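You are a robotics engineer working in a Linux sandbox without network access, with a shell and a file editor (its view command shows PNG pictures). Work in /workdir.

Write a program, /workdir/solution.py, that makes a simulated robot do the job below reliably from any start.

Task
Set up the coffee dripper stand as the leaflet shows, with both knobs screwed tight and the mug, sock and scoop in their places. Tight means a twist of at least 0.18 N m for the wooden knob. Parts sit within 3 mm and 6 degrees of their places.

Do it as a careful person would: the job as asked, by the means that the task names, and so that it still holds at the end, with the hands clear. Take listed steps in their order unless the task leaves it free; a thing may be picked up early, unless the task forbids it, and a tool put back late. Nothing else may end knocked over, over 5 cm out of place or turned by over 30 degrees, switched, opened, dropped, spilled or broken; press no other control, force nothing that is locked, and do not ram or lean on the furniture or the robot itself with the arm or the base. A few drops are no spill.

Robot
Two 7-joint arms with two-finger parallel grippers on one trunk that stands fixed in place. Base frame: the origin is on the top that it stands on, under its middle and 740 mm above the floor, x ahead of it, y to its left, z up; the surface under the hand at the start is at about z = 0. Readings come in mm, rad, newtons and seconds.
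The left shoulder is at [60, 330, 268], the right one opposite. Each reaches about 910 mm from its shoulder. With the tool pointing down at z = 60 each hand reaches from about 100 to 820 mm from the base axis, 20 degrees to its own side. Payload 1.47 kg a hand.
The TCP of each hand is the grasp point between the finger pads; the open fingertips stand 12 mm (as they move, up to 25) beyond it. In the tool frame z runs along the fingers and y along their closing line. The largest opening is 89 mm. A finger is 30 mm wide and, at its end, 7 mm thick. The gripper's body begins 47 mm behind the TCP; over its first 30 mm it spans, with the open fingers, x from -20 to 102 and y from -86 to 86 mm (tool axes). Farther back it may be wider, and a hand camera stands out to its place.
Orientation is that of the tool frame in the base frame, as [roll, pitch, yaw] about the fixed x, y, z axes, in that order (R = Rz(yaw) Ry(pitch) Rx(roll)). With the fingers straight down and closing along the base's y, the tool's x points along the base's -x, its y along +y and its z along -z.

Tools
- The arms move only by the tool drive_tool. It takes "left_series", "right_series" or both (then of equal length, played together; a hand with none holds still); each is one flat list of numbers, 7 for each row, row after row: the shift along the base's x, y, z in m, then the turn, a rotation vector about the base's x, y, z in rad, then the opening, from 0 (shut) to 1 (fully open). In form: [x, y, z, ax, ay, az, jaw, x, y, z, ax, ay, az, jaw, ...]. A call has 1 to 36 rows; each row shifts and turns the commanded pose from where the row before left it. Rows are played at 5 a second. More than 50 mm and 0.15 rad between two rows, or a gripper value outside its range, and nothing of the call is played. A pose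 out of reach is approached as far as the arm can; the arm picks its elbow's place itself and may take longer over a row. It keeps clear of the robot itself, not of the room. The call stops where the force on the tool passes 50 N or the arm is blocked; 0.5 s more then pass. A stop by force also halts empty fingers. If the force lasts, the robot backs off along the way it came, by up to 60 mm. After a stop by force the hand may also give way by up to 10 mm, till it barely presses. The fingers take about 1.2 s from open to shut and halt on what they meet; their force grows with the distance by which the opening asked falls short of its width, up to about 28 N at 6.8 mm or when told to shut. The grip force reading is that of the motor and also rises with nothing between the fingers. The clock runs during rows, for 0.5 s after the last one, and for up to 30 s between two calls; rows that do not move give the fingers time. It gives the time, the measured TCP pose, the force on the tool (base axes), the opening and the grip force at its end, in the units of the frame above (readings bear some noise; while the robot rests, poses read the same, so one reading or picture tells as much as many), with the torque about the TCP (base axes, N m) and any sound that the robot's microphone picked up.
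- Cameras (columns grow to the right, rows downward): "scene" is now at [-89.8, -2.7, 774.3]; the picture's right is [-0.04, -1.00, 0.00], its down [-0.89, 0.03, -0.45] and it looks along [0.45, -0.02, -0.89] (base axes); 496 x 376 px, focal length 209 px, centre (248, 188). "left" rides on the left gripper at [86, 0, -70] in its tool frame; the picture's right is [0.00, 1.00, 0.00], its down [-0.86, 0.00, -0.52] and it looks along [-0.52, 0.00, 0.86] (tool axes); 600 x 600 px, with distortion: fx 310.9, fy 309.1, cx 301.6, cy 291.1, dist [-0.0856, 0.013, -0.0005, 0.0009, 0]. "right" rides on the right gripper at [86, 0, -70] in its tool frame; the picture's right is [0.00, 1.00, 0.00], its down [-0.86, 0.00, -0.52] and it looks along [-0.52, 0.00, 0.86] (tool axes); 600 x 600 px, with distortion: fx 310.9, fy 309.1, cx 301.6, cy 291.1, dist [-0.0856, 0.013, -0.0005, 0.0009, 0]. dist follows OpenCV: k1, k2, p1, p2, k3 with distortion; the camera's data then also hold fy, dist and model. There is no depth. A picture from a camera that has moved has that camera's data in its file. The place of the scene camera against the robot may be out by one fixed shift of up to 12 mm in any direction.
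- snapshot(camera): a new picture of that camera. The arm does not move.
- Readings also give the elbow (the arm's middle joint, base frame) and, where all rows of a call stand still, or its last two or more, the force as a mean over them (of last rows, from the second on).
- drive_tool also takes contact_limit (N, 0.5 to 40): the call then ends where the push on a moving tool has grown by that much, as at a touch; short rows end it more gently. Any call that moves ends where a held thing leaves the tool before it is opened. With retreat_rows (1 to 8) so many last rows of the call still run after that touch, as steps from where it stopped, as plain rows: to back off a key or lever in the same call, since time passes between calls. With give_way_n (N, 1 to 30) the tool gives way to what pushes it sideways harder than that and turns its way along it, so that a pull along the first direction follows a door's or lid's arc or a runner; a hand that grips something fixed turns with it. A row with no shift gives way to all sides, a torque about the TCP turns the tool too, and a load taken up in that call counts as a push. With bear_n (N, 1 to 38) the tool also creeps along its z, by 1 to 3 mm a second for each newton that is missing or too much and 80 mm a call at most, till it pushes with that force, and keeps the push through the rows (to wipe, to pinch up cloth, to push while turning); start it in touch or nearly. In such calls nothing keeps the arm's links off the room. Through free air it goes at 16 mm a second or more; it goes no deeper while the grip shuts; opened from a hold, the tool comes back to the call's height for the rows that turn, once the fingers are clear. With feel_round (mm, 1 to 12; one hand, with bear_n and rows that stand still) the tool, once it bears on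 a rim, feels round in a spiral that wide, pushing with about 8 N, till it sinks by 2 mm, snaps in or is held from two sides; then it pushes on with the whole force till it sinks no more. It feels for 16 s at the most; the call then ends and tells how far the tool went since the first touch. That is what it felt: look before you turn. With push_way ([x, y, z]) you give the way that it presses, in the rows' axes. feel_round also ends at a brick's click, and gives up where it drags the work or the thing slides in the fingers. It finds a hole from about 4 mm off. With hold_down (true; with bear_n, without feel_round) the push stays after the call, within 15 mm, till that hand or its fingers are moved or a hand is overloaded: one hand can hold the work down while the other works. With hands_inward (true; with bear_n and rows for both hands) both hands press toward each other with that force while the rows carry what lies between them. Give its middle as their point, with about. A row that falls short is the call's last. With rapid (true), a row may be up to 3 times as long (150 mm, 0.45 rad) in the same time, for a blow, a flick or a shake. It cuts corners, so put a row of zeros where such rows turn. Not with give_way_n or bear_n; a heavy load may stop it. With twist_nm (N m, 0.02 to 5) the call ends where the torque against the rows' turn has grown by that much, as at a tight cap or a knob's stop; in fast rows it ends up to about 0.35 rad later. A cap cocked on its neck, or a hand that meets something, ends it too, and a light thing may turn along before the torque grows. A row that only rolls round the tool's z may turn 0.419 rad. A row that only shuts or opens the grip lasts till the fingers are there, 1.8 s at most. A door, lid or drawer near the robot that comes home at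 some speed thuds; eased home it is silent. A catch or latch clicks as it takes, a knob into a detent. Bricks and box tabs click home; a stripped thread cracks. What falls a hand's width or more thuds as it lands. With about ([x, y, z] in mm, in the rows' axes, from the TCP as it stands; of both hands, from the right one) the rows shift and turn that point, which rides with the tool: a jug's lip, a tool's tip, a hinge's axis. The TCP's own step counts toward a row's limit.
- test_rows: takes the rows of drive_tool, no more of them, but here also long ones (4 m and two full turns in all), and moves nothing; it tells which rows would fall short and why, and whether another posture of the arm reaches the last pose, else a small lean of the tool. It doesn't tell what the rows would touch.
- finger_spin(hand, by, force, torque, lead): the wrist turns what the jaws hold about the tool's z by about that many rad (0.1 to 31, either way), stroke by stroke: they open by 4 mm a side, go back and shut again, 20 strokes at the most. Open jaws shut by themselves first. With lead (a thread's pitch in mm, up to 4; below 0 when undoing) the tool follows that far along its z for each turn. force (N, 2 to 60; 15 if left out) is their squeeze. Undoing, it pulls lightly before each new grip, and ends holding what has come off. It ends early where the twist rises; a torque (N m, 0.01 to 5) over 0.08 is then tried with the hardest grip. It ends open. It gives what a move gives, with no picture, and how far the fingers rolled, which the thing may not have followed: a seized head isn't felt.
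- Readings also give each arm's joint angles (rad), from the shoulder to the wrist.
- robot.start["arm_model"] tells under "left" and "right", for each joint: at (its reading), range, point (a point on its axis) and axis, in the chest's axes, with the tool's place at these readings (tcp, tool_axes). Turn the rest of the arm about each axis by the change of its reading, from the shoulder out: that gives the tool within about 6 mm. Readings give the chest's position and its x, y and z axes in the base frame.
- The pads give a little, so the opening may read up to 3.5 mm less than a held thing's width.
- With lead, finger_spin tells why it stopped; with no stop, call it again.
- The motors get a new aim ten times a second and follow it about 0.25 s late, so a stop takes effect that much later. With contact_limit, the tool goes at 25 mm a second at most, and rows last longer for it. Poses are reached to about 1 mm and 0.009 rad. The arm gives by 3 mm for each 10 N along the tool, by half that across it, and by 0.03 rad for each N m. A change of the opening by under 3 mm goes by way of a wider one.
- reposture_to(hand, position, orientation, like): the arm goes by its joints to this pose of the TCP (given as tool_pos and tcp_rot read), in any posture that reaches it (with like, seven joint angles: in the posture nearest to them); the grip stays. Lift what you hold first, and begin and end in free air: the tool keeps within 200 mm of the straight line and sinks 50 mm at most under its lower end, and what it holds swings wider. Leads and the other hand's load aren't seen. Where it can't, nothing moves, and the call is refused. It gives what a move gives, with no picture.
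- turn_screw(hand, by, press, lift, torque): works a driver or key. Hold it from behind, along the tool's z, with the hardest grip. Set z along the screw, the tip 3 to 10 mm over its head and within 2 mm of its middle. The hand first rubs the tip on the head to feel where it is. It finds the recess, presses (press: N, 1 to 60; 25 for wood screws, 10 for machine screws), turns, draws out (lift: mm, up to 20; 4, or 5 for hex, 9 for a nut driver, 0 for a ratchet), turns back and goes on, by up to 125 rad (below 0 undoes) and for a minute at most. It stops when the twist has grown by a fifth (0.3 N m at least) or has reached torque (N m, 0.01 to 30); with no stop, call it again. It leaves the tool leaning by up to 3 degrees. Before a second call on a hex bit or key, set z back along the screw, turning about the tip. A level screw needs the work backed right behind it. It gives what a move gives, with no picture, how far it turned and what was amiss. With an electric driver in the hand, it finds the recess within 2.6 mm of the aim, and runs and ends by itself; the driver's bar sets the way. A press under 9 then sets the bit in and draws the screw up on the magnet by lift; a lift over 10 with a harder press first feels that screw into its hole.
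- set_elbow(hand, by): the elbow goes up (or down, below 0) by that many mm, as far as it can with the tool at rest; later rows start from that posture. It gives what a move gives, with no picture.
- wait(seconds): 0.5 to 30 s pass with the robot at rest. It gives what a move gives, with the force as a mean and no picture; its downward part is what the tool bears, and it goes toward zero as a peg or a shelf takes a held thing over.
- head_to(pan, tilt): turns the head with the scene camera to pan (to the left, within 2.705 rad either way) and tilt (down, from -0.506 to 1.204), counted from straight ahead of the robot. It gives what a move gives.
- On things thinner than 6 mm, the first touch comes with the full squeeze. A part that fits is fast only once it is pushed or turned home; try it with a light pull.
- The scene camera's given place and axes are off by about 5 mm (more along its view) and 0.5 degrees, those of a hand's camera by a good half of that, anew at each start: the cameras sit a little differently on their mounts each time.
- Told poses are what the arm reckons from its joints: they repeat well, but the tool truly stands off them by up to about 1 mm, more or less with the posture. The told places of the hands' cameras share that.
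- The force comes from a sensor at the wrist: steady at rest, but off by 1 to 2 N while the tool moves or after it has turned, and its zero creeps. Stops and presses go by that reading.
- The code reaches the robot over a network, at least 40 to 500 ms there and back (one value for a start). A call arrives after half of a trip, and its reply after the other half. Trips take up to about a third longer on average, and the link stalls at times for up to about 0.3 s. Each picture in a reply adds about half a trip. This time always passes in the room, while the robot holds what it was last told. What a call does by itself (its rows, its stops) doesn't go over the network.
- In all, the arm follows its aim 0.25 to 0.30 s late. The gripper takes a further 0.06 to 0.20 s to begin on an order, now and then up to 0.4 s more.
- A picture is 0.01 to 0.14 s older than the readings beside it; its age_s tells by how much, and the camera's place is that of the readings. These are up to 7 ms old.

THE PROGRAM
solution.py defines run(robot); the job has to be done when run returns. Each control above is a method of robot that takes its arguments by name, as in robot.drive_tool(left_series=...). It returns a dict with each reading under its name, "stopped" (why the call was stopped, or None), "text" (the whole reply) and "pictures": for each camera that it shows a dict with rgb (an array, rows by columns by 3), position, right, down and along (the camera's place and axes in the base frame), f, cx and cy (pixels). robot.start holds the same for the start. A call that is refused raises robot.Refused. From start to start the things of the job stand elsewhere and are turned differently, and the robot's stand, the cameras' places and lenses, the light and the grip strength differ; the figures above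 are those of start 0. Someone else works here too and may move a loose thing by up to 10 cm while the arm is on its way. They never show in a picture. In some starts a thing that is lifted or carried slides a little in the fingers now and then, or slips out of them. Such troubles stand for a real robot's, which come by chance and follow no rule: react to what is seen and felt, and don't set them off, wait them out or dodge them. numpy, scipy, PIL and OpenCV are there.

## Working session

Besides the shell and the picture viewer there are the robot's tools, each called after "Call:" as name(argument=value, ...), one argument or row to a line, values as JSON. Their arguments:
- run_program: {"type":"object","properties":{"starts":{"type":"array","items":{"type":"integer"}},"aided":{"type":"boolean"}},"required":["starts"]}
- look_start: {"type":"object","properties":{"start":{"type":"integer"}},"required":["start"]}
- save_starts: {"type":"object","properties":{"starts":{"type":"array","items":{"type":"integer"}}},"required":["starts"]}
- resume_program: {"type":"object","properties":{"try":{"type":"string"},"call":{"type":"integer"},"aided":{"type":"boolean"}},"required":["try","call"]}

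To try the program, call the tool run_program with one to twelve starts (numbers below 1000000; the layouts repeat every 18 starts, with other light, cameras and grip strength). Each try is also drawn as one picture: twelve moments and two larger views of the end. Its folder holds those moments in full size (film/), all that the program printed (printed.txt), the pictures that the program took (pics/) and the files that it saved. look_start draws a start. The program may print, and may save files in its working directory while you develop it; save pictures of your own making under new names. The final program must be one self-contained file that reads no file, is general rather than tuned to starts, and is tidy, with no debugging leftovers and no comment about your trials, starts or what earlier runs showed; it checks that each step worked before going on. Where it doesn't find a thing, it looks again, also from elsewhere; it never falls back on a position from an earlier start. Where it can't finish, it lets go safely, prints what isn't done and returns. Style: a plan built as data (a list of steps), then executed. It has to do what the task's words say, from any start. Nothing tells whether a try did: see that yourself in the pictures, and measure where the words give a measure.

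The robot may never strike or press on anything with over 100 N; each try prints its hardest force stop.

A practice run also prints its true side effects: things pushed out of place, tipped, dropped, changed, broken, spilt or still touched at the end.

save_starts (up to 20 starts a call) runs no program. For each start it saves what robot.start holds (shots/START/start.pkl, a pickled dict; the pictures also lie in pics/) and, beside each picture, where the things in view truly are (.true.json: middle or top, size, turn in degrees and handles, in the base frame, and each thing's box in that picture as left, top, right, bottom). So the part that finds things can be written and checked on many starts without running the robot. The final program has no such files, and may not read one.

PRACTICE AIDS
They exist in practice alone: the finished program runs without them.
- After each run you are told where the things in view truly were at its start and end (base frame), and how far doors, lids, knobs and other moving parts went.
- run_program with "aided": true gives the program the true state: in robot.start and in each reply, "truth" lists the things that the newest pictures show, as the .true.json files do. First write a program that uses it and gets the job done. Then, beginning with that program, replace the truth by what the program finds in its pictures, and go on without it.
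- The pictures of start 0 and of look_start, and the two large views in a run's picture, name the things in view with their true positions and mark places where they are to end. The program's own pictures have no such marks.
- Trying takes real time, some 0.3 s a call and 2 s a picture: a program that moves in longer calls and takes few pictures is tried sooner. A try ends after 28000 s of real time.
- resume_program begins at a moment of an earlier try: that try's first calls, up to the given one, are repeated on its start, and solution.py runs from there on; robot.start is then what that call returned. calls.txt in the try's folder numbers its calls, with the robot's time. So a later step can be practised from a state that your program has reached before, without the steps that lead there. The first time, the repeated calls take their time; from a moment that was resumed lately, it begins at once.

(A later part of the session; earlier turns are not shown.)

```bash
cd /workdir; cat build.py; cat src/10_geometry* src/20_arm* src/30_parts*
```

```text
import glob,sys
s=''.join(open(f).read() for f in sorted(glob.glob('/workdir/src/*.py')))
open('/workdir/dev/lib.py','w').write(s)
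if len(sys.argv)>1 and sys.argv[1]=='final': open('/workdir/solution.py','w').write(s)
elif len(sys.argv)>1 and sys.argv[1]!='lib': open('/workdir/solution.py','w').write(s+'\n\n'+''.join(open(f'/workdir/dev/{a}.py').read() for a in sys.argv[1:]))
"""Sets up the coffee dripper stand as its leaflet shows.

Lengths are in mm, angles in rad unless a name or a helper says degrees. A pose is a 4 x 4 matrix in the base frame.
"""
import itertools
from contextlib import contextmanager, suppress
from dataclasses import dataclass, replace

import cv2
import numpy as np
from scipy import ndimage
from scipy.spatial import ConvexHull
from scipy.spatial.distance import cdist
from scipy.spatial.transform import Rotation

X, Y, Z = np.eye(3)
inverse = np.linalg.inv
norm = np.linalg.norm


class Trouble(Exception):
    """An action did not work out; the step it belongs to may try again."""


class Refusal(Trouble):
    """The robot did not accept a call, and nothing moved."""


class Blocked(Trouble):
    """No free way was found for an arm."""


class Lost(Trouble):
    """A thing was looked for everywhere, in vain."""


# ------------------------------------------------------------------------------------------------------- geometry

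def unit(v):
    return v / np.maximum(norm(v, axis=-1, keepdims=True), 1e-9)


def axis_rotation(axis, angle):
    """Rotation matrices about the coordinate axis 0, 1 or 2, for one angle or an array of them."""
    i, j = (axis + 1) % 3, (axis + 2) % 3
    out = np.zeros(np.shape(angle) + (3, 3))
    out[..., axis, axis] = 1
    out[..., i, i] = out[..., j, j] = np.cos(angle)
    out[..., j, i] = np.sin(angle)
    out[..., i, j] = -out[..., j, i]
    return out


def make_pose(position=(0, 0, 0), rotation=np.eye(3)):
    pose = np.eye(4)
    pose[:3, :3], pose[:3, 3] = rotation, position
    return pose


def shift(x=0.0, y=0.0, z=0.0):
    return make_pose((x, y, z))


def turn(axis, degrees):
    return make_pose(rotation=axis_rotation(axis, np.radians(degrees)))


def raised(pose, height):
    return shift(z=height) @ pose


def apply(pose, points):
    return np.asarray(points, float) @ pose[:3, :3].T + pose[:3, 3]


def rotation_vector(rotation):
    return Rotation.from_matrix(rotation).as_rotvec()


def roll_pitch_yaw(pose):
    yaw = np.arctan2(pose[1, 0], pose[0, 0])
    rest = axis_rotation(2, -yaw) @ pose[:3, :3]
    return [float(angle) for angle in (np.arctan2(-rest[1, 2], rest[1, 1]), np.arctan2(-rest[2, 0], rest[0, 0]), yaw)]


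def from_twist(twist):
    return make_pose(twist[:3], Rotation.from_rotvec(twist[3:]).as_matrix())


def to_twist(pose):
    return np.r_[pose[:3, 3], rotation_vector(pose[:3, :3])]


def difference(start, end):
    """Shift and rotation vector, in base axes, that lead from one pose to another."""
    return np.r_[end[:3, 3] - start[:3, 3], rotation_vector(end[:3, :3] @ start[:3, :3].T)]


def gap(a, b):
    """Distance in mm and angle in degrees between two poses."""
    d = difference(a, b)
    return norm(d[:3]), np.degrees(norm(d[3:]))


def between(start, end, fraction):
    d = difference(start, end) * fraction
    return make_pose(start[:3, 3] + d[:3], Rotation.from_rotvec(d[3:]).as_matrix() @ start[:3, :3])


def shifting(start, end):
    """Poses in short steps along the straight way from one pose to another."""
    return [between(start, end, share) for share in np.linspace(0, 1, int(gap(start, end)[0] / 12) + 2)[1:]]


def turning(pose, degrees):
    """Poses in short steps of a turn about a pose's own z."""
    return [pose @ turn(2, angle) for angle in np.linspace(0, degrees, int(abs(degrees) / 5.5) + 2)[1:]]


def heading(vector):
    return np.degrees(np.arctan2(vector[1], vector[0]))


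def direction(degrees, elevation=0.0):
    a, e = np.radians(degrees), np.radians(elevation)
    return np.array([np.cos(a) * np.cos(e), np.sin(a) * np.cos(e), np.sin(e)])


def wrap(degrees):
    return (degrees + 180) % 360 - 180


def tilt_of(pose):
    return np.degrees(np.arccos(np.clip(pose[2, 2], -1, 1)))


def evenly_spread(count):
    """Points in the unit cube, in an order that keeps any first few of them evenly spread."""
    return (0.5 + np.outer(np.arange(count), (0.8191725, 0.6710436, 0.5497005))) % 1


def on_table(x, y, yaw=0.0):
    return shift(x, y) @ turn(2, yaw)


def pointing_down(yaw, lean=0.0):
    """Tool orientation with the camera on the side `yaw`; `lean` swings the fingers toward that side (degrees)."""
    return turn(2, yaw) @ turn(0, 180) @ turn(1, lean)


# --------------------------------------------------------------------------------------------------------- shapes

class Solid:
    """A convex piece. Cameras see the hull of its corners; clearance is measured to its box or cylinder."""

    def __init__(self, corners, frame=np.eye(4), round_=False):
        corners = np.asarray(corners, float)
        low, high = corners.min(0), corners.max(0)
        self.half, self.round = (high - low) / 2, round_
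        self.frame = frame @ shift(*(low + high) / 2)
        self.corners = apply(frame, corners)
        planes = ConvexHull(self.corners).equations
        self.planes = planes[np.unique(planes.round(4), axis=0, return_index=True)[1]]
        self.radius = norm(self.corners - self.frame[:3, 3], axis=1).max()

    def distance(self, points):
        """Signed distance of points given in the frame of the thing that this piece belongs to."""
        local = np.abs((points - self.frame[:3, 3]) @ self.frame[:3, :3])
        if self.round:
            excess = np.stack([np.hypot(local[..., 0], local[..., 1]) - self.half[0], local[..., 2] - self.half[2]], -1)
        else:
            excess = local - self.half
        return norm(np.maximum(excess, 0), axis=-1) + np.minimum(excess.max(-1), 0)

    def edges(self):
        """Each edge as its two ends, the planes of its two faces and a direction that leads away from the piece."""
        hull = ConvexHull(self.corners)
        return [(np.delete(self.corners[hull.simplices[face]], corner, 0), hull.equations[[face, other]],
                 hull.equations[[face, other], :3].sum(0))
                for (face, corner), other in np.ndenumerate(hull.neighbors)
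                if face < other and hull.equations[face, :3] @ hull.equations[other, :3] < 0.9999]

    def contains(self, points):
        return (points @ self.planes[:, :3].T + self.planes[:, 3]).max(-1) < 0

    def crossing(self, origin, rays):
        """Where each ray, origin + t * ray, enters and leaves the piece; it misses where entry > exit."""
        height = self.planes[:, :3] @ origin + self.planes[:, 3]
        slope = rays @ self.planes[:, :3].T
        t = -height / np.where(np.abs(slope) < 1e-9, 1e-9, slope)
        return np.where(slope <= -1e-9, t, -1e9).max(1), np.where(slope > -1e-9, t, 1e9).min(1)


def ring(radius, z, x=0.0, y=0.0, count=32):
    a = np.arange(count) * 2 * np.pi / count
    return np.c_[x + radius * np.cos(a), y + radius * np.sin(a), np.full(count, float(z))]


def square(half, z, x=0.0, y=0.0):
    return np.array([[x + half * i, y + half * j, z] for i, j in ((1, 1), (-1, 1), (-1, -1), (1, -1))], float)


def box(xs, ys, zs, frame=np.eye(4)):
    return Solid(list(itertools.product(xs, ys, zs)), frame)


def prism(outline, zs):
    return Solid([(x, y, z) for x, y in outline for z in zs])


def lathe(profile, frame=np.eye(4), count=32):
    """A turned piece; the profile lists (radius, height)."""
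    return Solid(np.concatenate([ring(r, z, count=count) for r, z in profile]), frame, round_=True)


def rod(start, end, radius, count=12):
    start, end = np.array(start, float), np.array(end, float)
    along = Rotation.align_vectors([unit(end - start)], [Z])[0].as_matrix()
    return lathe([(radius, 0), (radius, norm(end - start))], make_pose(start, along), count)


def quartered(points):
    """An outline given in its first quadrant, mirrored into all four."""
    return [(i * x, j * y) for x, y in points for i in (1, -1) for j in (1, -1)]


def ball_row(start, end, count, radius):
    return np.c_[np.linspace(start, end, count), np.full(count, float(radius))]


# ---------------------------------------------------------------------------------------------------- the robot

HANDS = ("left", "right")
OTHER = {"left": "right", "right": "left"}
SIDE = {"left": -1.0, "right": 1.0}
SHOULDER = {"left": np.array([60, 330, 268.0]), "right": np.array([60, -330, 268.0])}
UPPER_ARM, FOREARM, WRIST_TO_TCP = np.array([[52.5, 0, 293], [-77.5, 0, 342.5], [-76, 0, 246.8]])
TOOL_FLIP = np.diag([-1.0, -1.0, 1.0])
JOINT_LOW = np.array([-3.054, -2.024, -3.054, -0.052, -3.054, -1.658, -3.054])
JOINT_HIGH = np.array([3.054, 2.059, 3.054, 3.159, 3.054, 3.106, 3.054])
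FULL_OPENING = 88.8
CAMERA_IN_TOOL = shift(86, 0, -70) @ turn(1, -31.2) @ turn(2, 90)

# Balls (x, y, z, radius) that cover the right arm, link by link: (joint that carries them, its origin, balls).
LINK_BALLS = (
    (1, "shoulder", [(0, 86, -25, 52), (0, 86, 35, 52), (0, 86, 100, 52), (0, 20, 118, 52), (0, 0, 180, 50),
                     (0, 0, 240, 50)]),
    (2, "shoulder", [(15, 15, 293, 56), (52, 35, 293, 50), (52, -40, 293, 50)]),
    (3, "elbow", [(0, -70, 0, 50), (-38, -72, 35, 46), (-77, -70, 75, 52), (-77, 0, 68, 52), (-77, 0, 130, 50),
                  (-77, 0, 185, 50)]),
    (4, "wrist", [(0, -20, -115, 50), (0, -55, -65, 42), (0, -58, 0, 46)]),
    (5, "wrist", [(0, 0, 0, 48), (-76, 0, -12, 48), (-76, 0, 38, 48)]),
)
LINK_COUNT = sum(len(balls) for _, _, balls in LINK_BALLS)
UPPER_COUNT, OUTER_START = 6, 15

TRUNK = [rod((0, 0, 80), (-175, 0, 850), 21), box((-132, 82), (-28, 28), (0, 100)),
         lathe([(54, 0), (54, 55)], shift(-12)), box((-230, -40), (-90, 90), (680, 900))]
COLUMNS = [piece for hand in HANDS for piece in (lathe([(53, 0), (53, 322)], shift(*SHOULDER[hand][:2]), 16),
                                                 lathe([(65, 0), (65, 12)], shift(*SHOULDER[hand][:2]), 16),
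                                                 box((-115, 0), (-30, 30), (0, 48), shift(*SHOULDER[hand][:2])))]


def joint_signs(hand):
    return np.where(np.arange(7) % 2, 1.0, SIDE[hand])


def arm_frames(hand, joints):
    """Link orientations and the shoulder, elbow, wrist and TCP points, for one posture or an array of them."""
    joints = np.asarray(joints) * joint_signs(hand)
    links = list(itertools.accumulate((axis_rotation(1 if j % 2 else 2, joints[..., j]) for j in range(7)), np.matmul))
    elbow = SHOULDER[hand] + links[2] @ UPPER_ARM
    wrist = elbow + links[3] @ FOREARM
    return links, {"shoulder": SHOULDER[hand], "elbow": elbow, "wrist": wrist, "tcp": wrist + links[5] @ WRIST_TO_TCP}


def tool_pose(hand, joints):
    links, points = arm_frames(hand, joints)
    return make_pose(points["tcp"], links[6] @ TOOL_FLIP)


def postures(hand, pose, samples=160):
    """Joint angles that reach a pose, sampled over the last joint."""
    last = np.linspace(JOINT_LOW[6], JOINT_HIGH[6], samples)
    wrist_frame = pose[:3, :3] @ TOOL_FLIP @ axis_rotation(2, -last)
    reach = pose[:3, 3] - wrist_frame @ WRIST_TO_TCP - SHOULDER[hand]
    toward, bend_axis = unit(reach), wrist_frame[:, :, 1]
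    a, b = norm(UPPER_ARM), norm(FOREARM)
    cos_elbow = ((reach ** 2).sum(1) - a * a - b * b) / (2 * a * b)
    elbow = np.arccos(np.clip(cos_elbow, -1, 1)) + np.arctan2(*UPPER_ARM[::2]) - np.arctan2(*FOREARM[::2])
    folded = UPPER_ARM + axis_rotation(1, elbow) @ FOREARM
    offset = np.arctan2(folded[:, 0], folded[:, 2])
    along = (toward * bend_axis).sum(1)
    across = bend_axis - along[:, None] * toward
    cosine = -along / np.tan(elbow - offset) / np.maximum(norm(across, axis=1), 1e-9)
    valid = (np.abs(cosine) < 1) & (np.abs(cos_elbow) < 0.995)
    across, sine = unit(across), np.sqrt(np.clip(1 - cosine ** 2, 0, 1))
    found = []
    for sign in (1, -1):
        t = cosine[:, None] * across + sign * sine[:, None] * np.cross(toward, across)
        upper = np.stack([t, np.cross(toward, t), toward], -1) @ axis_rotation(1, -offset)
        wrist = np.swapaxes(upper @ axis_rotation(1, elbow), 1, 2) @ wrist_frame
        for flip in (1, -1):
            joints = np.stack([np.arctan2(flip * upper[:, 1, 2], flip * upper[:, 0, 2]),
                               flip * np.arccos(np.clip(upper[:, 2, 2], -1, 1)),
                               np.arctan2(flip * upper[:, 2, 1], -flip * upper[:, 2, 0]), elbow,
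                               np.arctan2(-wrist[:, 0, 1], wrist[:, 1, 1]),
                               np.arctan2(-wrist[:, 2, 0], wrist[:, 2, 2]), last], 1) * joint_signs(hand)
            found.append(joints[valid & (limit_margin(joints) > 0.04)])
    return np.concatenate(found)


def limit_margin(joints):
    return np.minimum(joints - JOINT_LOW, JOINT_HIGH - joints).min(-1)


def swivel(hand, joints):
    """How far the elbow is turned away from its highest place."""
    points = arm_frames(hand, joints)[1]
    toward, elbow = unit(points["wrist"] - SHOULDER[hand]), points["elbow"] - SHOULDER[hand]
    side = unit(np.cross(Z, toward))
    return np.arctan2((elbow * side).sum(-1), (elbow * np.cross(toward, side)).sum(-1))


def follow(hand, joints, poses):
    """The postures that drive_tool passes on its way through the poses; None where the arm cannot follow."""
    passed, signs = [joints], joint_signs(hand)
    for goal in poses:
        start = tool_pose(hand, joints)
        distance, angle = gap(start, goal)
        steps = int(max(distance / 15, angle / 5)) + 1
        for k in range(steps):
            links, points = arm_frames(hand, joints)
            axes = np.array([links[j][:, 1 if j % 2 else 2] * signs[j] for j in range(7)])
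            origins = np.array([points[name] for name in ("shoulder",) * 3 + ("elbow", "wrist", "wrist", "tcp")])
            jacobian = np.c_[np.cross(axes, points["tcp"] - origins), axes].T
            error = difference(make_pose(points["tcp"], links[6] @ TOOL_FLIP), goal) / (steps - k)
            change = jacobian.T @ np.linalg.solve(jacobian @ jacobian.T + 1e-6 * np.eye(6), error)
            joints = joints + change
            if np.abs(change).max() > 0.25 or limit_margin(joints) < 0.04:
                return None
            passed.append(joints)
    return np.array(passed)


def tip_reach(opening):
    """How far the fingertips stand beyond the TCP; the fingers swing forward as they shut."""
    return 25.1 - 62 + np.sqrt(62 ** 2 - ((opening - 14) / 2) ** 2)


def link_outset(opening):
    """Place (y, z) of the outer corner of a finger's linkage."""
    return np.interp(opening, (0, 44, 89), (46, 62, 78)), np.interp(opening, (0, 44, 89), (-40, -50, -70))


def finger_balls(opening):
    tip, half = tip_reach(opening), opening / 2
    balls = [ball_row((-12.5, side * (half + y), tip - z), (12.5, side * (half + y), tip - z), count, radius)
             for side in (1, -1) for y, z, radius, count in ((3.5, 3.5, 3.5, 4), (8, 15, 5, 3), (8, 28, 5, 3))]
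    return np.concatenate(balls)


def palm_balls(opening):
    tip, half = tip_reach(opening), opening / 2
    y, z = link_outset(opening)
    balls = [(0, 0, -165, 46), (0, -42, -167, 14), (0, 42, -167, 14), (-45, 0, -92, 22), (-45, 0, -112, 22),
             (94, 0, -84, 23), (62, 0, -107, 12)]
    for side in (1, -1):
        balls += [(8, side * (half + 9), tip - 45, 12), (-8, side * (half + 9), tip - 45, 12), (0, side * y, z, 12),
                  (0, side * (y + half + 9) / 2, (z + tip - 45) / 2, 12), (0, side * 34, -68, 27),
                  (0, side * 24, -100, 34), (0, side * 14, -135, 40)]
    return np.array(balls + [(0, 0, -70, 26)], float)


def hand_solids(opening):
    """The gripper in its tool frame, drawn a little large: what it hides from a camera."""
    tip, half = tip_reach(opening), opening / 2
    y, z = link_outset(opening)
    solids = [Solid([(i * dx, j * dy, dz) for dx, dy, dz in ((22, 56, -47), (40, 50, -160), (40, 40, -200))
                     for i in (1, -1) for j in (1, -1)]), box((-60, -30), (-19, 19), (-124, -80))]
    for side in (1, -1):
        solids += [box((-17.5, 17.5), (side * (half - 1), side * (half + 8.5)), (tip - 14, tip + 1.5)),
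                   box((-17.5, 17.5), (side * (half - 1), side * (half + 15)), (tip - 48, tip - 9)),
                   Solid([(x, side * yy, zz) for x in (-17, 17) for yy, zz in (
                       (half + 3, tip - 38), (half + 21, tip - 40), (y + 9, z), (45, -98), (half / 2, -50))])]
    return solids


CAMERA_HOUSING = [box((72, 116), (-19, 19), (-105, -64)), rod((35, 0, -125), (85, 0, -92), 8, 6)]


def link_balls(hand, joints):
    """Centres (..., n, 3) and radii of the balls that cover an arm, with the tool's place and orientation."""
    links, points = arm_frames(hand, joints)
    centres, radii = [], []
    for joint, origin, balls in LINK_BALLS:
        balls = np.array(balls, float)
        local = balls[:, :3] * (1, SIDE[hand], 1)
        centres.append(local @ np.swapaxes(links[joint], -1, -2) + points[origin][..., None, :])
        radii.append(balls[:, 3])
    return np.concatenate(centres, -2), np.concatenate(radii), points["tcp"], links[6] @ TOOL_FLIP


# ----------------------------------------------------------------------------------------------------- the things

@dataclass
class Grasp:
    pose: np.ndarray
    width: float
    opening: float
    cost: float = 0.0
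    for_turning: bool = False


def pinches(point, down, closing, reach, leans, width, opening, slide=12.0, cost=0.0, for_turning=False):
    """Grasps at a point, one pair for each lean; the lowest finger corner passes the point by `reach` along `down`."""
    point, down, closing = (np.array(v, float) for v in (point, down, closing))
    along, found = np.cross(closing, down), []
    for lean in leans:
        cos, sin = np.cos(np.radians(lean)), np.sin(np.radians(lean))
        approach = down * cos + along * sin
        tcp = point - down * (tip_reach(width) * cos + 16 * abs(sin) - reach) - along * slide * sin
        for y in (closing, -closing):
            pose = make_pose(tcp, np.c_[np.cross(y, approach), y, approach])
            found.append(Grasp(pose, width, opening, cost + abs(lean) / 100, for_turning))
    return found


class Shape:
    """A kind of thing in its own frame: what it looks like, how it can lie on a table and where it can be held.

    pieces maps a colour to convex solids, and holes are cut out of them. It is laid out on one of the directions in
    downs or stood at one of the heights, and may fall on those in falls. twins are the poses in which it is the same,
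    lookalikes those that only a close look tells apart.
    """

    def __init__(self, pieces, holes=(), downs=(-Z,), heights=(), falls=(), twins=(), lookalikes=(), spins=False,
                 balls=(), grasps=()):
        self.solids = [solid for solids in pieces.values() for solid in solids]
        self.colours = [colour for colour, solids in pieces.items() for _ in solids]
        self.holes, self.grasps, self.spins = list(holes), list(grasps), spins
        self.twins, self.lookalikes = [np.eye(4), *twins], list(lookalikes)
        self.balls = np.concatenate(balls) if len(balls) else np.zeros((0, 4))
        self.corners = np.concatenate([solid.corners for solid in self.solids])
        self.centre = (self.corners.min(0) + self.corners.max(0)) / 2
        self.radius = norm(self.corners - self.centre, axis=1).max()
        self.rests = [self.resting_on(np.array(down, float)) for down in (*downs, *falls)]
        self.starts = self.rests[:len(downs)] + [shift(z=height) for height in heights]
        self.lies = self.starts + self.rests[len(downs):]
        self.dots, self.normals, self.dot_colours, self.dot_area = self.sprinkle(700)
        edges = [(*edge, colour, isinstance(piece, Hole)) for piece, colour in itertools.zip_longest(
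            self.solids + self.holes, self.colours, fillvalue=self.colours[0]) for edge in piece.edges()]
        self.edge_ends, self.edge_faces, self.edge_away, self.edge_colours, self.edge_is_rim = map(np.array, zip(*edges))

    def resting_on(self, down):
        faces = ConvexHull(self.corners).equations
        face = faces[np.argmax(faces[:, :3] @ down)]
        return make_pose((0, 0, -face[3]), Rotation.align_vectors([-Z], [face[:3]])[0].as_matrix())

    def sprinkle(self, count):
        """Points spread evenly over the outer surface, with their normals, colours and the area that each stands for."""
        triangles, normals, owners = [], [], []
        for index, solid in enumerate(self.solids):
            hull = ConvexHull(solid.corners)
            triangles += list(solid.corners[hull.simplices])
            normals += list(hull.equations[:, :3])
            owners += [index] * len(hull.simplices)
        triangles = np.array(triangles)
        areas = norm(np.cross(triangles[:, 1] - triangles[:, 0], triangles[:, 2] - triangles[:, 0]), axis=1) / 2
        pick, depth, side = evenly_spread(count).T
        chosen = np.searchsorted(np.cumsum(areas), pick * areas.sum())
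        shares = np.c_[1 - depth ** 0.5, depth ** 0.5 * (1 - side), depth ** 0.5 * side]
        dots = np.einsum("nk,nkj->nj", shares, triangles[chosen])
        normals = np.array(normals)[chosen]
        keep = np.ones(count, bool)
        for solid in self.solids:
            keep &= ~solid.contains(dots + 0.5 * normals)
        for hole in self.holes:
            keep &= ~hole.contains(dots - 0.5 * normals)
        colours = np.array(self.colours)[np.array(owners)[chosen]]
        return dots[keep], normals[keep], colours[keep], areas.sum() / count

    def distance(self, points):
        distance = np.min([solid.distance(points) for solid in self.solids], axis=0)
        for hole in self.holes:
            distance = np.maximum(distance, -hole.distance(points))
        return distance

    def first_hit(self, origin, rays):
        """The least t at which origin + t * ray is inside the material."""
        spans = [hole.crossing(origin, rays) for hole in self.holes]
        first = np.full(len(rays), np.inf)
        for solid in self.solids:
            enter, leave = solid.crossing(origin, rays)
            for hole_enter, hole_leave in spans:
                enter = np.where((hole_enter <= enter + 1e-6) & (enter <= hole_leave), hole_leave, enter)
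            first = np.where((enter < leave - 1e-6) & (leave > 0), np.minimum(first, enter), first)
        return first


class Hole(Solid):
    """A convex cut between two rims; each rim is an edge that cameras can see, unless it is marked as faint."""

    def __init__(self, mouth, floor, through=False, faint=False):
        outward = unit(mouth.mean(0) - floor.mean(0))
        super().__init__(np.r_[mouth + 30 * outward, mouth, floor - 30 * through * outward], round_=len(mouth) > 4)
        self.rims = [] if faint else [mouth, floor] if through else [mouth]

    def edges(self):
        always_shown = np.array([[0, 0, 0, 1.0], [0, 0, 0, -1.0]])
        return [(np.array([start, end]), always_shown, rim.mean(0) - (start + end) / 2)
                for rim in self.rims for start, end in zip(rim, np.roll(rim, 1, 0))]


def bevelled(half, z, bevel=1.0):
    return [(x, y, z) for x, y in quartered([(half, half - bevel), (half - bevel, half)])]


def round_grasps(point, azimuths, reach, leans, width, opening, **options):
    """Pinches from above across a thing that is round about its z."""
    return [grasp for azimuth in azimuths
            for grasp in pinches(point, -Z, direction(azimuth), reach, leans, width, opening, **options)]


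POST_X, POST_Y, BASE_HEIGHT, TOP_HEIGHT = 68.0, 5.0, 22.0, 14.0
TENON, SHOULDER_HEIGHT, STUD_TIP = 15.0, 200.0, 222.0
SCOOP_HOLE = (68.0, -44.0)

BASE = Shape(
    {"red wood": [box((-95, 95), (-65, 65), (0, BASE_HEIGHT))]},
    holes=[Hole(square(6.65, BASE_HEIGHT, x, POST_Y), square(6.65, 5, x, POST_Y)) for x in (-POST_X, POST_X)] + [
        Hole(ring(5.4, BASE_HEIGHT, *SCOOP_HOLE, 16), ring(5.4, 6, *SCOOP_HOLE, 16)),
        Hole(ring(30.75, BASE_HEIGHT, 0, POST_Y), ring(30.75, 18, 0, POST_Y), faint=True)],
    lookalikes=[turn(2, 180)],
    balls=[ball_row((-88, y, 11), (88, y, 11), 15, 9) for y in (-58, 58)]
    + [ball_row((x, -46, 11), (x, 46, 11), 8, 9) for x in (-88, 88)],
    grasps=[grasp for y, width in ((48.4, 33.2), (-43.4, 43.2))
            for grasp in pinches((0, y, BASE_HEIGHT), -Z, Y, 3.7, (0,), width, width + 17, for_turning=True)])

MUG = Shape(
    {"blue": [lathe([(25.5, 0), (28.5, 3), (28.5, 66)]), rod((28, 0, 55), (46.2, 0, 55), 2.5),
              rod((48.4, 0, 53), (48.4, 0, 22), 2.5), rod((28, 0, 17), (46.2, 0, 20), 2.5)]},
    holes=[Hole(ring(26, 66), ring(26, 3), faint=True)],
    falls=[(0.5, 0.87, 0), (0.5, -0.87, 0), Z], lookalikes=[turn(2, yaw) for yaw in range(24, 360, 24)],
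    balls=[np.c_[ring(19, z, count=8), np.full(8, 10)] for z in (10, 33, 56)] + [ball_row((45, 0, 22), (45, 0, 52), 3, 8)],
    grasps=round_grasps((0, 0, 48), (60, 75, 90, 105, 120), 10, (0, 20, -20, 45, -45), 57, 82, for_turning=True)
    + [grasp for side in (57, -57) for grasp in pinches(
        (0, 0, 36), direction(side), direction(side + 90), 10, (0, 30, -30, 55, -55), 57, 82, cost=1)])

POST = Shape(
    {"light wood": [Solid(bevelled(10, TENON) + bevelled(10, SHOULDER_HEIGHT)),
                    Solid(bevelled(5.8, 0, 0.5) + bevelled(6.5, 1, 0.5) + bevelled(6.5, TENON, 0.5))],
     "brass": [lathe([(3, SHOULDER_HEIGHT), (3, STUD_TIP)], count=16)]},
    downs=[X], twins=[turn(2, angle) for angle in (90, 180, 270)], lookalikes=[shift(z=215) @ turn(1, 180)],
    balls=[ball_row((0, 0, 25), (0, 0, 190), 12, 11), ball_row((0, 0, 7), (0, 0, 215), 2, 7)],
    grasps=[grasp for side in (0, 90, 180, 270) for off in (0, 22, -22, 42, -42) for grasp in pinches(
        (0, 0, 113 + off), direction(side), direction(side + 90), 8.5, (0, 15, 30, 45, -20), 20, 40, cost=abs(off) / 25)])

TOP = Shape(
    {"red wood": [prism(quartered([(88, 12), (86, 17), (81, 19)]), (0, TOP_HEIGHT)),
                  prism(quartered([(47, 19), (26, 45.5)]), (0, TOP_HEIGHT))]},
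    holes=[Hole(ring(r, TOP_HEIGHT, x, count=n), ring(r, 0, x, count=n), through=True)
           for r, x, n in ((30, 0, 32), (3.65, POST_X, 12), (3.65, -POST_X, 12))],
    twins=[turn(2, 180)],
    balls=[ball_row((-79, y, 7), (79, y, 7), 10, 9) for y in (-11, 11)] + [np.c_[ring(39, 7, count=14), np.full(14, 9)]],
    grasps=[grasp for side in (1, -1) for grasp in pinches((0, side * 35.7, 7), -Z, Y, 5.5, (0, 15, -15), 20.6, 36)])

KNOB = Shape(
    {"red wood": [lathe([(11.5, 0), (13.8, 3), (13.8, 19), (11, 25)], count=24)]},
    holes=[Hole(ring(3.2, 0, count=12), ring(3.2, 9, count=12)), Hole(ring(10.8, 25, count=24), ring(10.8, 24.9, count=24))],
    falls=[X, Z], spins=True, balls=[ball_row((0, 0, 12.5), (0, 0, 12.5), 1, 12.5)],
    grasps=round_grasps((0, 0, 12.5), range(0, 180, 30), 5.5, (0,), 27.5, 46, for_turning=True)
    + pinches((0, 0, 12.5), -Z, Y, 11, (45, -45), 27.5, 50, slide=25)
    + pinches((0, 0, 12.5), Z, Y, 11, (45, -45), 27.5, 50, slide=25))

SOCK = Shape(
    {"cloth": [lathe([(36, 0), (37, 1.5), (37, 3.5), (36, 5)]), lathe([(28, 0), (15, -68), (5, -80)])],
     "light wood": [rod((0, -50, 9), (0, -95, 9), 7, 16)]},
    holes=[Hole(ring(27, 5), ring(13, -66), faint=True)],
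    downs=[(0.89, -0.33, -0.31), (-0.89, -0.33, -0.31)], heights=(92, 81), falls=[Z],
    lookalikes=[turn(2, 139), turn(2, -139)],
    balls=[np.c_[ring(33, 3, count=12), np.full(12, 5)], ball_row((0, -45, 9), (0, -88, 9), 4, 7),
           [(0, 0, -12, 26), (0, 0, -35, 21), (0, 0, -55, 17), (0, 0, -68, 12)]],
    grasps=[grasp for roll in (0, 20, -20, 40, -40, 55, -55, 70, -70, 85, -85, 180) for grasp in pinches(
        (0, -71, 9), apply(turn(1, roll), -Z), apply(turn(1, roll), X), 8, (0, 20, -20, 40, -40), 14, 34,
        cost=abs(roll) / 200, for_turning=True)])

SCOOP = Shape(
    {"light wood": [lathe([(3, 0), (5, 2.5), (5, 80)], count=16),
                    lathe([(17, -10), (17, -2), (15.5, 5), (12, 10)], shift(z=94) @ turn(0, -90))]},
    downs=[(0, -1, -0.07)], falls=[(0, 1, -0.07)],
    balls=[ball_row((0, 0, 5), (0, 0, 72), 7, 5), [(x, 0, 94 + z, 10) for x in (-6, 6) for z in (-6, 6)]],
    grasps=[grasp for side in (1, -1) for grasp in pinches((0, 0, 94), side * Y, X, 7, (0, 20, -20, 35, -35, 50, -50), 34, 52,
                                                           slide=16)]
    + [grasp for side in (1, -1) for z in (62, 45) for grasp in pinches(
        (0, 0, z), side * Y, X, 6, (0, 20, -20, 35, -35), 10, 28, cost=1.5)]
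    + [grasp for side in range(0, 360, 20) for grasp in pinches(
        (0, 0, 55), direction(side), direction(side + 90), 17, (15, 30, 40), 10, 30, slide=0, cost=0.3, for_turning=True)])

BEAKER = Shape({"clay": [lathe([(31, 0), (34.5, 6), (34.5, 92)])]}, holes=[Hole(ring(30, 92), ring(30, 6), faint=True)],
               spins=True)

BLOCK = Shape({"red wood": [box((-30, 30), (-30, 30), (0, 26))]})

SHEET, SHEET_HALF = shift(y=-96.5) @ turn(0, -30) @ shift(z=153), np.array([210.0, 153.0])
LEAFLET = Shape({"paper": [box((-210, 210), (0, 3), (-153, 153), SHEET)]}, downs=(), heights=(0,))
LEAFLET_PROP = [box((-210, 210), (-60, 97), (0, 40)), box((-210, 210), (0, 97), (0, 160)),
                box((-210, 210), (40, 70), (0, 262))]


@dataclass(eq=False)
class Thing:
    """A thing in the room. While a hand holds it, in_tool is its pose in that hand's tool frame."""
    name: str
    shape: Shape
    pose: np.ndarray = None
    holder: str = None
    in_tool: np.ndarray = None
    seat: np.ndarray = None

    @property
    def centre(self):
        return apply(self.pose, self.shape.centre)
```

```bash
cd /workdir; cat src/40_world* src/50_body*
```

```text
# ------------------------------------------------------------------------------------- what is where, and room to move

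TABLE_HALF, PLANK = np.array([600.0, 375.0]), 125.0
WALL_BEHIND_TABLE, CEILING = 90.0, 900.0
FAR = 40.0
TRAVEL_SLACK, APPROACH = 14.0, 55.0
JOINT_LEVER = np.array([750, 750, 550, 550, 300, 300, 150.0])


class World:
    """The program's belief: the table (x along it, y toward the wall), the things, and the state of both arms.

    The arms keep above `floor`, which is raised for as long as there may be things that have not been found. `booked`
    lists postures that an arm is about to take, and that the other arm has to leave free. While a thing is missing,
    the arms keep off the pose in which it was `last_seen`.
    """

    def __init__(self):
        self.table, self.floor = None, 0.0
        self.things = [Thing(name, shape) for name, shape in (
            ("leaflet", LEAFLET), ("base", BASE), ("top", TOP), ("post A", POST), ("post B", POST), ("mug", MUG),
            ("beaker", BEAKER), ("sock", SOCK), ("block", BLOCK), ("scoop", SCOOP), ("knob A", KNOB),
            ("knob B", KNOB))]
        self.joints, self.tool, self.opening = {}, {}, {}
        self.booked, self.last_seen = {hand: [] for hand in HANDS}, {}

    def __getitem__(self, name):
        return next(thing for thing in self.things if thing.name == name)

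    def located(self):
        return [thing for thing in self.things if thing.pose is not None]

    def poses(self):
        return {thing: thing.pose for thing in self.located()}

    def load_of(self, hand):
        return next((thing for thing in self.things if thing.holder == hand), None)

    def frame(self):
        """The base and what stands on it to carry the other parts."""
        return [thing for thing in self.located()
                if thing.shape is BASE or thing.seat is not None and thing.shape in (POST, TOP)]

    def put(self, thing, pose):
        """Records a thing's pose; what sits on the base follows the base."""
        thing.pose = pose
        if thing.holder:
            thing.in_tool = inverse(self.tool[thing.holder]) @ pose
        elif thing.seat is not None:
            thing.seat = inverse(self["base"].pose) @ pose
        elif thing.shape is BASE:
            for part in self.things:
                if part.seat is not None:
                    part.pose = pose @ part.seat

    @contextmanager
    def supposing(self):
        """Lets poses and seats be changed for a while, to think ahead."""
        record = [(thing, thing.pose, thing.seat) for thing in self.things]
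        try:
            yield
        finally:
            for thing, pose, seat in record:
                thing.pose, thing.seat = pose, seat

    def forget(self, thing):
        """Records that it is not known where a thing is, nor what sits on it."""
        riders = [part for part in self.things if part.seat is not None] if thing.shape is BASE else []
        for part in (thing, *riders):
            part.pose = None
        thing.seat = None

    def drop(self, thing):
        """Records that a thing has fallen, for a first guess straight down."""
        rest = thing.shape.rests[0]
        thing.holder, thing.pose = None, shift(*(thing.centre - apply(rest, thing.shape.centre))[:2]) @ rest

    def inside_table(self, points):
        """How far points lie inside the table's outline; negative beyond it."""
        return (TABLE_HALF - np.abs(apply(inverse(self.table), points)[..., :2])).min(-1)

    def arm_balls(self, hand, joints=None):
        """Rows of (x, y, z, radius) that cover an arm and its gripper, as it stands or in another posture."""
        centres, radii, position, rotation = link_balls(hand, self.joints[hand] if joints is None else joints)
        gripper = np.r_[palm_balls(self.opening[hand]), finger_balls(self.opening[hand])]
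        return np.r_[np.c_[centres, radii], np.c_[gripper[:, :3] @ rotation.T + position, gripper[:, 3]]]

    def swept(self, hand, path):
        return np.concatenate([self.arm_balls(hand, joints) for joints in path])


def ball_gaps(balls, others):
    """How far each of some balls is from the nearest of the others."""
    return (cdist(balls[:, :3], others[:, :3]) - others[:, 3] - balls[:, 3:]).min(1)


class Mover:
    """Measures the room around one arm, with its fingers at some opening and perhaps a load in them.

    A clearance is what is left after the safety margins, so anything from zero up is fine. `seating` leaves the load
    itself out, for moves that end in touch; `alone` assumes that the other arm will have made way.
    """

    def __init__(self, world, hand, opening, load=None, in_tool=None, slack=0.0, seating=False, alone=False):
        self.world, self.hand, self.slack = world, hand, slack
        groups = [palm_balls(opening) + (0, 0, 0, 4), finger_balls(opening) + (0, 0, 0, 0.5)]
        if load and not seating:
            groups.append(np.c_[apply(in_tool, load.shape.balls[:, :3]), load.shape.balls[:, 3]])
        self.balls = np.concatenate(groups) + (0, 0, 0, slack)
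        poses = {**world.last_seen, **world.poses()}
        self.obstacles = [(inverse(pose), apply(pose, thing.shape.centre), thing.shape.radius, thing.shape, 2.0)
                          for thing, pose in poses.items() if thing is not load and thing.shape is not LEAFLET]
        self.obstacles += [(np.eye(4), solid.frame[:3, 3], solid.radius, solid, 3.0) for solid in TRUNK]
        leaflet = world["leaflet"].pose
        if leaflet is not None:
            self.obstacles += [(inverse(leaflet), apply(leaflet, solid.frame[:3, 3]), solid.radius, solid, 10.0)
                               for solid in LEAFLET.solids + LEAFLET_PROP]
        self.columns = [(np.eye(4), solid.frame[:3, 3], solid.radius, solid, 2.0) for solid in COLUMNS]
        self.other_arm = None if alone else world.swept(OTHER[hand], [None, *world.booked[OTHER[hand]]])

    def room(self, points, radii, columns=True, floor=True):
        """Least clearance of each set of balls, points (n, balls, 3), to all that is not this arm."""
        wall = TABLE_HALF[1] + WALL_BEHIND_TABLE - (points - self.world.table[:3, 3]) @ self.world.table[:3, 1]
        left = np.min([CEILING - points[..., 2], wall] + [points[..., 2] - self.world.floor] * floor, axis=0)
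        left = np.minimum(left - radii, FAR).ravel()
        flat, needed = points.reshape(-1, 3), np.tile(radii, len(points))
        obstacles = self.obstacles + (self.columns if columns else [])
        near = cdist([o[1] for o in obstacles], flat) - needed < np.array([[o[2] + o[4] + FAR] for o in obstacles])
        for (to_local, _, _, body, margin), rows in zip(obstacles, near):
            if rows.any():
                left[rows] = np.minimum(left[rows], body.distance(apply(to_local, flat[rows])) - needed[rows] - margin)
        if self.other_arm is not None:
            left = np.minimum(left, (cdist(flat, self.other_arm[:, :3]) - self.other_arm[:, 3]).min(1) - needed - 6)
        return left.reshape(len(points), -1).min(1)

    def hand_points(self, positions, rotations):
        return self.balls[:, :3] @ np.swapaxes(rotations, 1, 2) + positions[:, None]

    def hand_room(self, poses):
        poses = np.asarray(poses)
        return self.room(self.hand_points(poses[:, :3, 3], poses[:, :3, :3]), self.balls[:, 3])

    def arm_room(self, joints):
        centres, radii, positions, rotations = link_balls(self.hand, joints)
        points = np.concatenate([centres, self.hand_points(positions, rotations)], 1)
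        needed = np.r_[radii + 10 + self.slack / 2, self.balls[:, 3]]
        own = norm(points[:, OUTER_START:, None] - centres[:, None, :UPPER_COUNT + 1], axis=-1)
        own = (own - needed[OUTER_START:, None] - radii[:UPPER_COUNT + 1]).min((1, 2))
        return np.min([own, self.room(points[:, :UPPER_COUNT], needed[:UPPER_COUNT], columns=False),
                       self.room(points[:, UPPER_COUNT:], needed[UPPER_COUNT:])], axis=0)

    def ranked_postures(self, pose):
        """The postures that reach a pose with room to spare, the most comfortable first, and their costs."""
        joints = postures(self.hand, pose, 120)
        cost = (0.5 * swivel(self.hand, joints) ** 2 + 4 * np.maximum(0.4 - limit_margin(joints), 0)
                + 3 * np.maximum(0.25 - np.abs(joints[:, 1]), 0) + 2 * np.maximum(0.3 - np.abs(joints[:, 5]), 0)
                + 0.12 * (joints[:, [2, 4]] ** 2).sum(1)
                + np.abs(joints - self.world.joints[self.hand]) @ JOINT_LEVER / 12000)
        joints, cost = joints[cost < 5], cost[cost < 5]
        if not len(joints):
            return joints, cost
        room = self.arm_room(joints)
        cost = cost + (FAR - room) / 80
        order = [i for i in np.argsort(cost) if room[i] >= 0]
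        return joints[order], cost[order]

    def straight_way(self, joints, pose):
        """The posture in which the arm ends a straight move of the tool, if that is free and smooth."""
        way = follow(self.hand, joints, [pose])
        smooth = way is not None and limit_margin(way).min() > 0.1 and np.abs(np.diff(way, axis=0)).max() < 0.17
        return way[-1] if smooth and self.arm_room(way[1:]).min() >= 0 else None

    def free_way(self, joints, tools):
        """The postures at as many of some tool poses, in a row, as the arm can pass and still draw back from."""
        passed = [joints]
        for tool in tools:
            way = follow(self.hand, passed[-1], [tool])
            if way is None or limit_margin(way[-1]) < min(0.25, limit_margin(passed[-1])):
                break
            passed.append(way[-1])
        count = np.cumprod(self.arm_room(np.array(passed))[1:] >= 0).sum()
        while count and self.straight_way(passed[count], tools[count - 1] @ shift(z=-APPROACH)) is None:
            count -= 1
        return passed[1:1 + count]

    def route(self, start, goal, winding=True):
        """Postures that lead from start to goal by straight moves of the joints, or None; winding ways take long to find."""
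        ends = np.array([start, goal])
        ends_room = self.arm_room(ends)[:, None]

        def advance(a, b):
            """b if the move from a to b is free, or else a posture short of what is in the way."""
            line = np.linspace(a, b, int(np.abs(b - a) @ JOINT_LEVER / 25) + 2)
            for first in range(0, len(line), 24):
                samples = line[first:first + 24]
                allowed = (ends_room - 1 + 0.03 * np.abs(samples - ends[:, None]) @ JOINT_LEVER).min(0)
                blocked = self.arm_room(samples) < np.minimum(allowed, 0)
                if blocked.any():
                    return line[int(0.7 * (first + blocked.argmax()))]
            return b

        def is_free(a, b):
            return advance(a, b) is b

        if is_free(start, goal):
            return [start, goal]
        for height in (70, 150):
            lifts = [follow(self.hand, end, [raised(tool_pose(self.hand, end), height)]) for end in ends]
            path = [start, *(lift[-1] for lift in lifts if lift is not None), goal]
            if all(map(is_free, path, path[1:])):
                return shortened(path, is_free)
        path = grow_trees(start, goal, advance) if winding else None
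        return path and shortened(path, is_free)


def length(path):
    """The effort of a path of postures; a move across the table comes to about 1."""
    return (np.abs(np.diff(path, axis=0)) @ JOINT_LEVER).sum() / 2500


def folded_postures(roll):
    """Postures with the hand drawn in high up and pointing down, all round the shoulder."""
    return np.array([(swing, lift, 0, bend, 0, np.pi - lift - bend, roll) for swing in np.arange(-2.8, 2.9, 0.35)
                     for lift, bend in ((-0.3, 1.9), (-0.2, 1.4), (-0.6, 1.9))])


def grow_trees(start, goal, advance, rounds=250):
    """Joins two postures by growing a random tree from each toward the other."""
    random = np.random.default_rng(1)
    trees, hubs = [[[start]], [[goal]]], folded_postures((start[6] + goal[6]) / 2)

    def grow(tree, target):
        branch = min(tree, key=lambda branch: np.abs(branch[-1] - target) @ JOINT_LEVER)
        node = advance(branch[-1], target)
        if (node != branch[-1]).any():
            tree.append(branch + [node])
        return branch + [node]

    for count in range(rounds):
        target = start + random.random() * (goal - start)
        if count % 3 == 0:
            target = hubs[np.argmin(np.abs(hubs[:, 0] - target[0]) + random.random(len(hubs)))]
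        target = target + random.normal(0, (0.3 + count / 200) * (0.3 if count % 3 == 0 else 1), 7)
        branch = grow(trees[count % 2], np.clip(target, JOINT_LOW + 0.15, JOINT_HIGH - 0.15))
        facing = grow(trees[1 - count % 2], branch[-1])
        if facing[-1] is branch[-1]:
            path = branch + facing[-2::-1]
            return path[::-1] if count % 2 else path
    return None


def shortened(path, is_free):
    """Drops the corners of a path that are not needed and draws the others in."""
    for pull in (1.0, 0.6, 0.3, 1.0):
        index = 1
        while index < len(path) - 1:
            before, corner, after = path[index - 1:index + 2]
            if pull == 1.0 and is_free(before, after):
                path = path[:index] + path[index + 1:]
                continue
            drawn = corner + pull * ((before + after) / 2 - corner)
            if pull < 1.0 and is_free(before, drawn) and is_free(drawn, after):
                path = path[:index] + [drawn] + path[index + 1:]
            index += 1
    return path


# ------------------------------------------------------------------------------------------------- moving the robot

@dataclass
class Trip:
    """A posture that an arm might go to, what it costs without and with the way there, and that way once it is known."""
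    hand: str
    goal: np.ndarray
    cost: float
    total: float
    path: list = None
    winding: bool = False


class Body:
    """Drives the robot and keeps the world's record of the arms up to date."""

    def __init__(self, robot, world):
        self.robot, self.world = robot, world
        self.readings = {}
        self.jaw = {hand: 1.0 for hand in HANDS}
        self.note(robot.start)

    def note(self, reply):
        self.readings.update(reply)
        for hand in HANDS:
            rotation = Rotation.from_euler("xyz", self.readings[hand + "_tcp_rot"]).as_matrix()
            self.world.tool[hand] = make_pose(self.readings[hand + "_tool_pos"], rotation)
            self.world.joints[hand] = np.array(self.readings[hand + "_joint angles"])
            self.world.opening[hand] = self.readings[hand + "_opening"]
            load = self.world.load_of(hand)
            if load:
                load.pose = self.world.tool[hand] @ load.in_tool

    def call(self, control, **arguments):
        try:
            reply = getattr(self.robot, control)(**arguments)
        except self.robot.Refused as refusal:
            raise Refusal(f"{control} was refused: {refusal}") from None
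        self.note(reply)
        for hand in HANDS:
            load = self.world.load_of(hand)
            if load and self.world.opening[hand] < 5:
                self.world.drop(load)
                raise Trouble(f"the {load.name} slipped out of the fingers")
        return reply

    def mover(self, hand, **options):
        load = self.world.load_of(hand)
        return Mover(self.world, hand, self.world.opening[hand], load, load and load.in_tool, **options)

    def play(self, hand, steps, **feel):
        """Plays rows of shifts (mm) and turns; tells whether they were stopped by what the hand was to feel for."""
        for first in range(0, len(steps), 36):
            rows = [np.r_[step[:3] / 1000, step[3:], self.jaw[hand]] for step in steps[first:first + 36]]
            stopped = self.call("drive_tool", **{hand + "_series": np.ravel(rows).tolist()}, **feel)["stopped"]
            if stopped and not feel:
                raise Trouble(f"the {hand} hand was stopped: {stopped}")
            if stopped:
                return True
        return False

    def glide(self, hand, *poses, step=16.0, **feel):
        """Moves the tool on straight lines through the poses."""
        steps = []
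        for start, end in zip((self.world.tool[hand], *poses), poses):
            change = difference(start, end)
            count = int(max(norm(change[:3]) / step, norm(change[3:]) / 0.1)) + 1
            steps += [change / count] * count
        return self.play(hand, steps, **feel)

    def roll(self, hand, angle, pace, **feel):
        """Rolls a tool that points straight down."""
        count = int(abs(angle) / pace) + 1
        return self.play(hand, [np.r_[np.zeros(5), np.radians(angle) / count]] * count, **feel)

    def twist(self, hand):
        """The torque on the tool about the vertical."""
        return self.readings[hand + "_torque"][2]

    def settle(self, hand, pose, tolerance=0.5):
        """Takes out what is left of the tool's distance from a pose that it has nearly reached."""
        for _ in range(4):
            distance, angle = gap(self.world.tool[hand], pose)
            if distance < tolerance and angle < tolerance:
                return
            self.play(hand, [difference(self.world.tool[hand], pose), np.zeros(6), np.zeros(6)])

    def set_opening(self, hand, opening):
        jaw = float(np.clip(opening / FULL_OPENING, 0, 1))
        if jaw != self.jaw[hand]:
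            self.jaw[hand] = jaw
            self.play(hand, [np.zeros(6)] * 2)

    def route(self, hand, goal, winding=True):
        return self.mover(hand, slack=TRAVEL_SLACK).route(self.world.joints[hand], goal, winding)

    def travel(self, options):
        """Goes through free air to the cheapest of some (cost, hand, posture), the way counted in; gives the hand."""
        queue = [Trip(hand, goal, cost, cost + length([self.world.joints[hand], goal])) for cost, hand, goal in options]
        patience = 6
        while queue and patience:
            trip = min(queue, key=lambda trip: trip.total)
            if trip.path:
                if self.follow_path(trip.hand, trip.path):
                    return trip.hand
                queue, patience = [replace(other, path=None) for other in queue if other is not trip], patience - 1
                continue
            trip.path = self.route(trip.hand, trip.goal, trip.winding)
            if trip.path:
                trip.total = trip.cost + length(trip.path)
            elif not trip.winding:
                trip.total, trip.winding = trip.total + 1.2, True
            else:
                queue, patience = [other for other in queue if other is not trip], patience - 1
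                queue = queue if patience else [other for other in queue if other.path]
                patience = patience or bool(queue)
        raise Blocked("there is no free way for the arm")

    def follow_path(self, hand, path):
        """Follows a path of postures, finding a new one where the arm strays from it; tells whether it arrived."""
        goal = path[-1]
        for _ in range(3):
            try:
                if all(self.hop(hand, joints) or joints is goal for joints in waypoints(hand, path)):
                    return True
            except Refusal:
                return False
            path = self.route(hand, goal)
            if path is None:
                break
        return False

    def make_way(self, hand, needed, wanted=50.0):
        """Takes an idle arm away from the postures that the other arm is going to need."""
        busy = self.world.swept(OTHER[hand], needed)

        def distance(joints):
            gaps = ball_gaps(self.world.arm_balls(hand, joints), busy)
            return min(gaps[:UPPER_COUNT].min() * 1.5, gaps[UPPER_COUNT:].min(), 170)

        now = distance(self.world.joints[hand])
        if now < wanted:
            self.park(hand, lambda joints: np.inf if distance(joints) <= now else
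                      max(wanted - distance(joints), 0) / 15 - distance(joints) / 80)

    def park(self, hand, cost):
        """Draws an arm in, to the folded posture that costs least, if it can get there."""
        parked = folded_postures(np.clip(self.world.joints[hand][6], -2, 2))
        parked = parked[self.mover(hand, slack=1.5 * TRAVEL_SLACK).arm_room(parked) >= 0]
        options = [(cost(joints), hand, joints) for joints in parked]
        with suppress(Blocked):
            self.travel([option for option in options if np.isfinite(option[0])])

    def reach(self, hand, goal, needed):
        """Brings an arm to a posture; the other arm makes way for that, and for the postures that are needed next."""
        way = list(np.linspace(self.world.joints[hand], goal, 6))
        self.make_way(OTHER[hand], needed + way[2:])
        try:
            self.travel([(0, hand, goal)])
        except Blocked:
            self.make_way(OTHER[hand], needed + way, wanted=150)
            self.travel([(0, hand, goal)])
        self.make_way(OTHER[hand], needed, wanted=25)
        if ball_gaps(self.world.arm_balls(OTHER[hand]), self.world.swept(hand, needed)).min() < 10:
            raise Blocked("the arms are in each other's way")

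    def hop(self, hand, joints):
        """One straight move of the joints; tells whether the arm took the posture that was asked."""
        pose = tool_pose(hand, joints)
        reply = self.call("reposture_to", hand=hand, position=pose[:3, 3].tolist(), like=joints.tolist(),
                          orientation=roll_pitch_yaw(pose))
        if reply["stopped"]:
            raise Trouble(f"the {hand} arm was stopped on its way: {reply['stopped']}")
        return np.abs(self.world.joints[hand] - joints).max() < 0.2


def waypoints(hand, path):
    """Cuts a path into moves so short that the tool stays near the straight line between their ends."""
    found = []
    for start, end in zip(path, path[1:]):
        for count in range(1, 9):
            line = np.linspace(start, end, 2 * count + 1)
            tcp = arm_frames(hand, line)[1]["tcp"]
            bulge = norm(tcp[1::2] - (tcp[:-1:2] + tcp[2::2]) / 2, axis=1).max()
            sag = (np.minimum(tcp[:-1:2, 2], tcp[2::2, 2]) - tcp[1::2, 2]).max()
            if bulge < 110 and sag < 25 and np.abs(end - start).max() / count < 2.2:
                break
        found += list(line[2:-1:2]) + [end]
    return found
```

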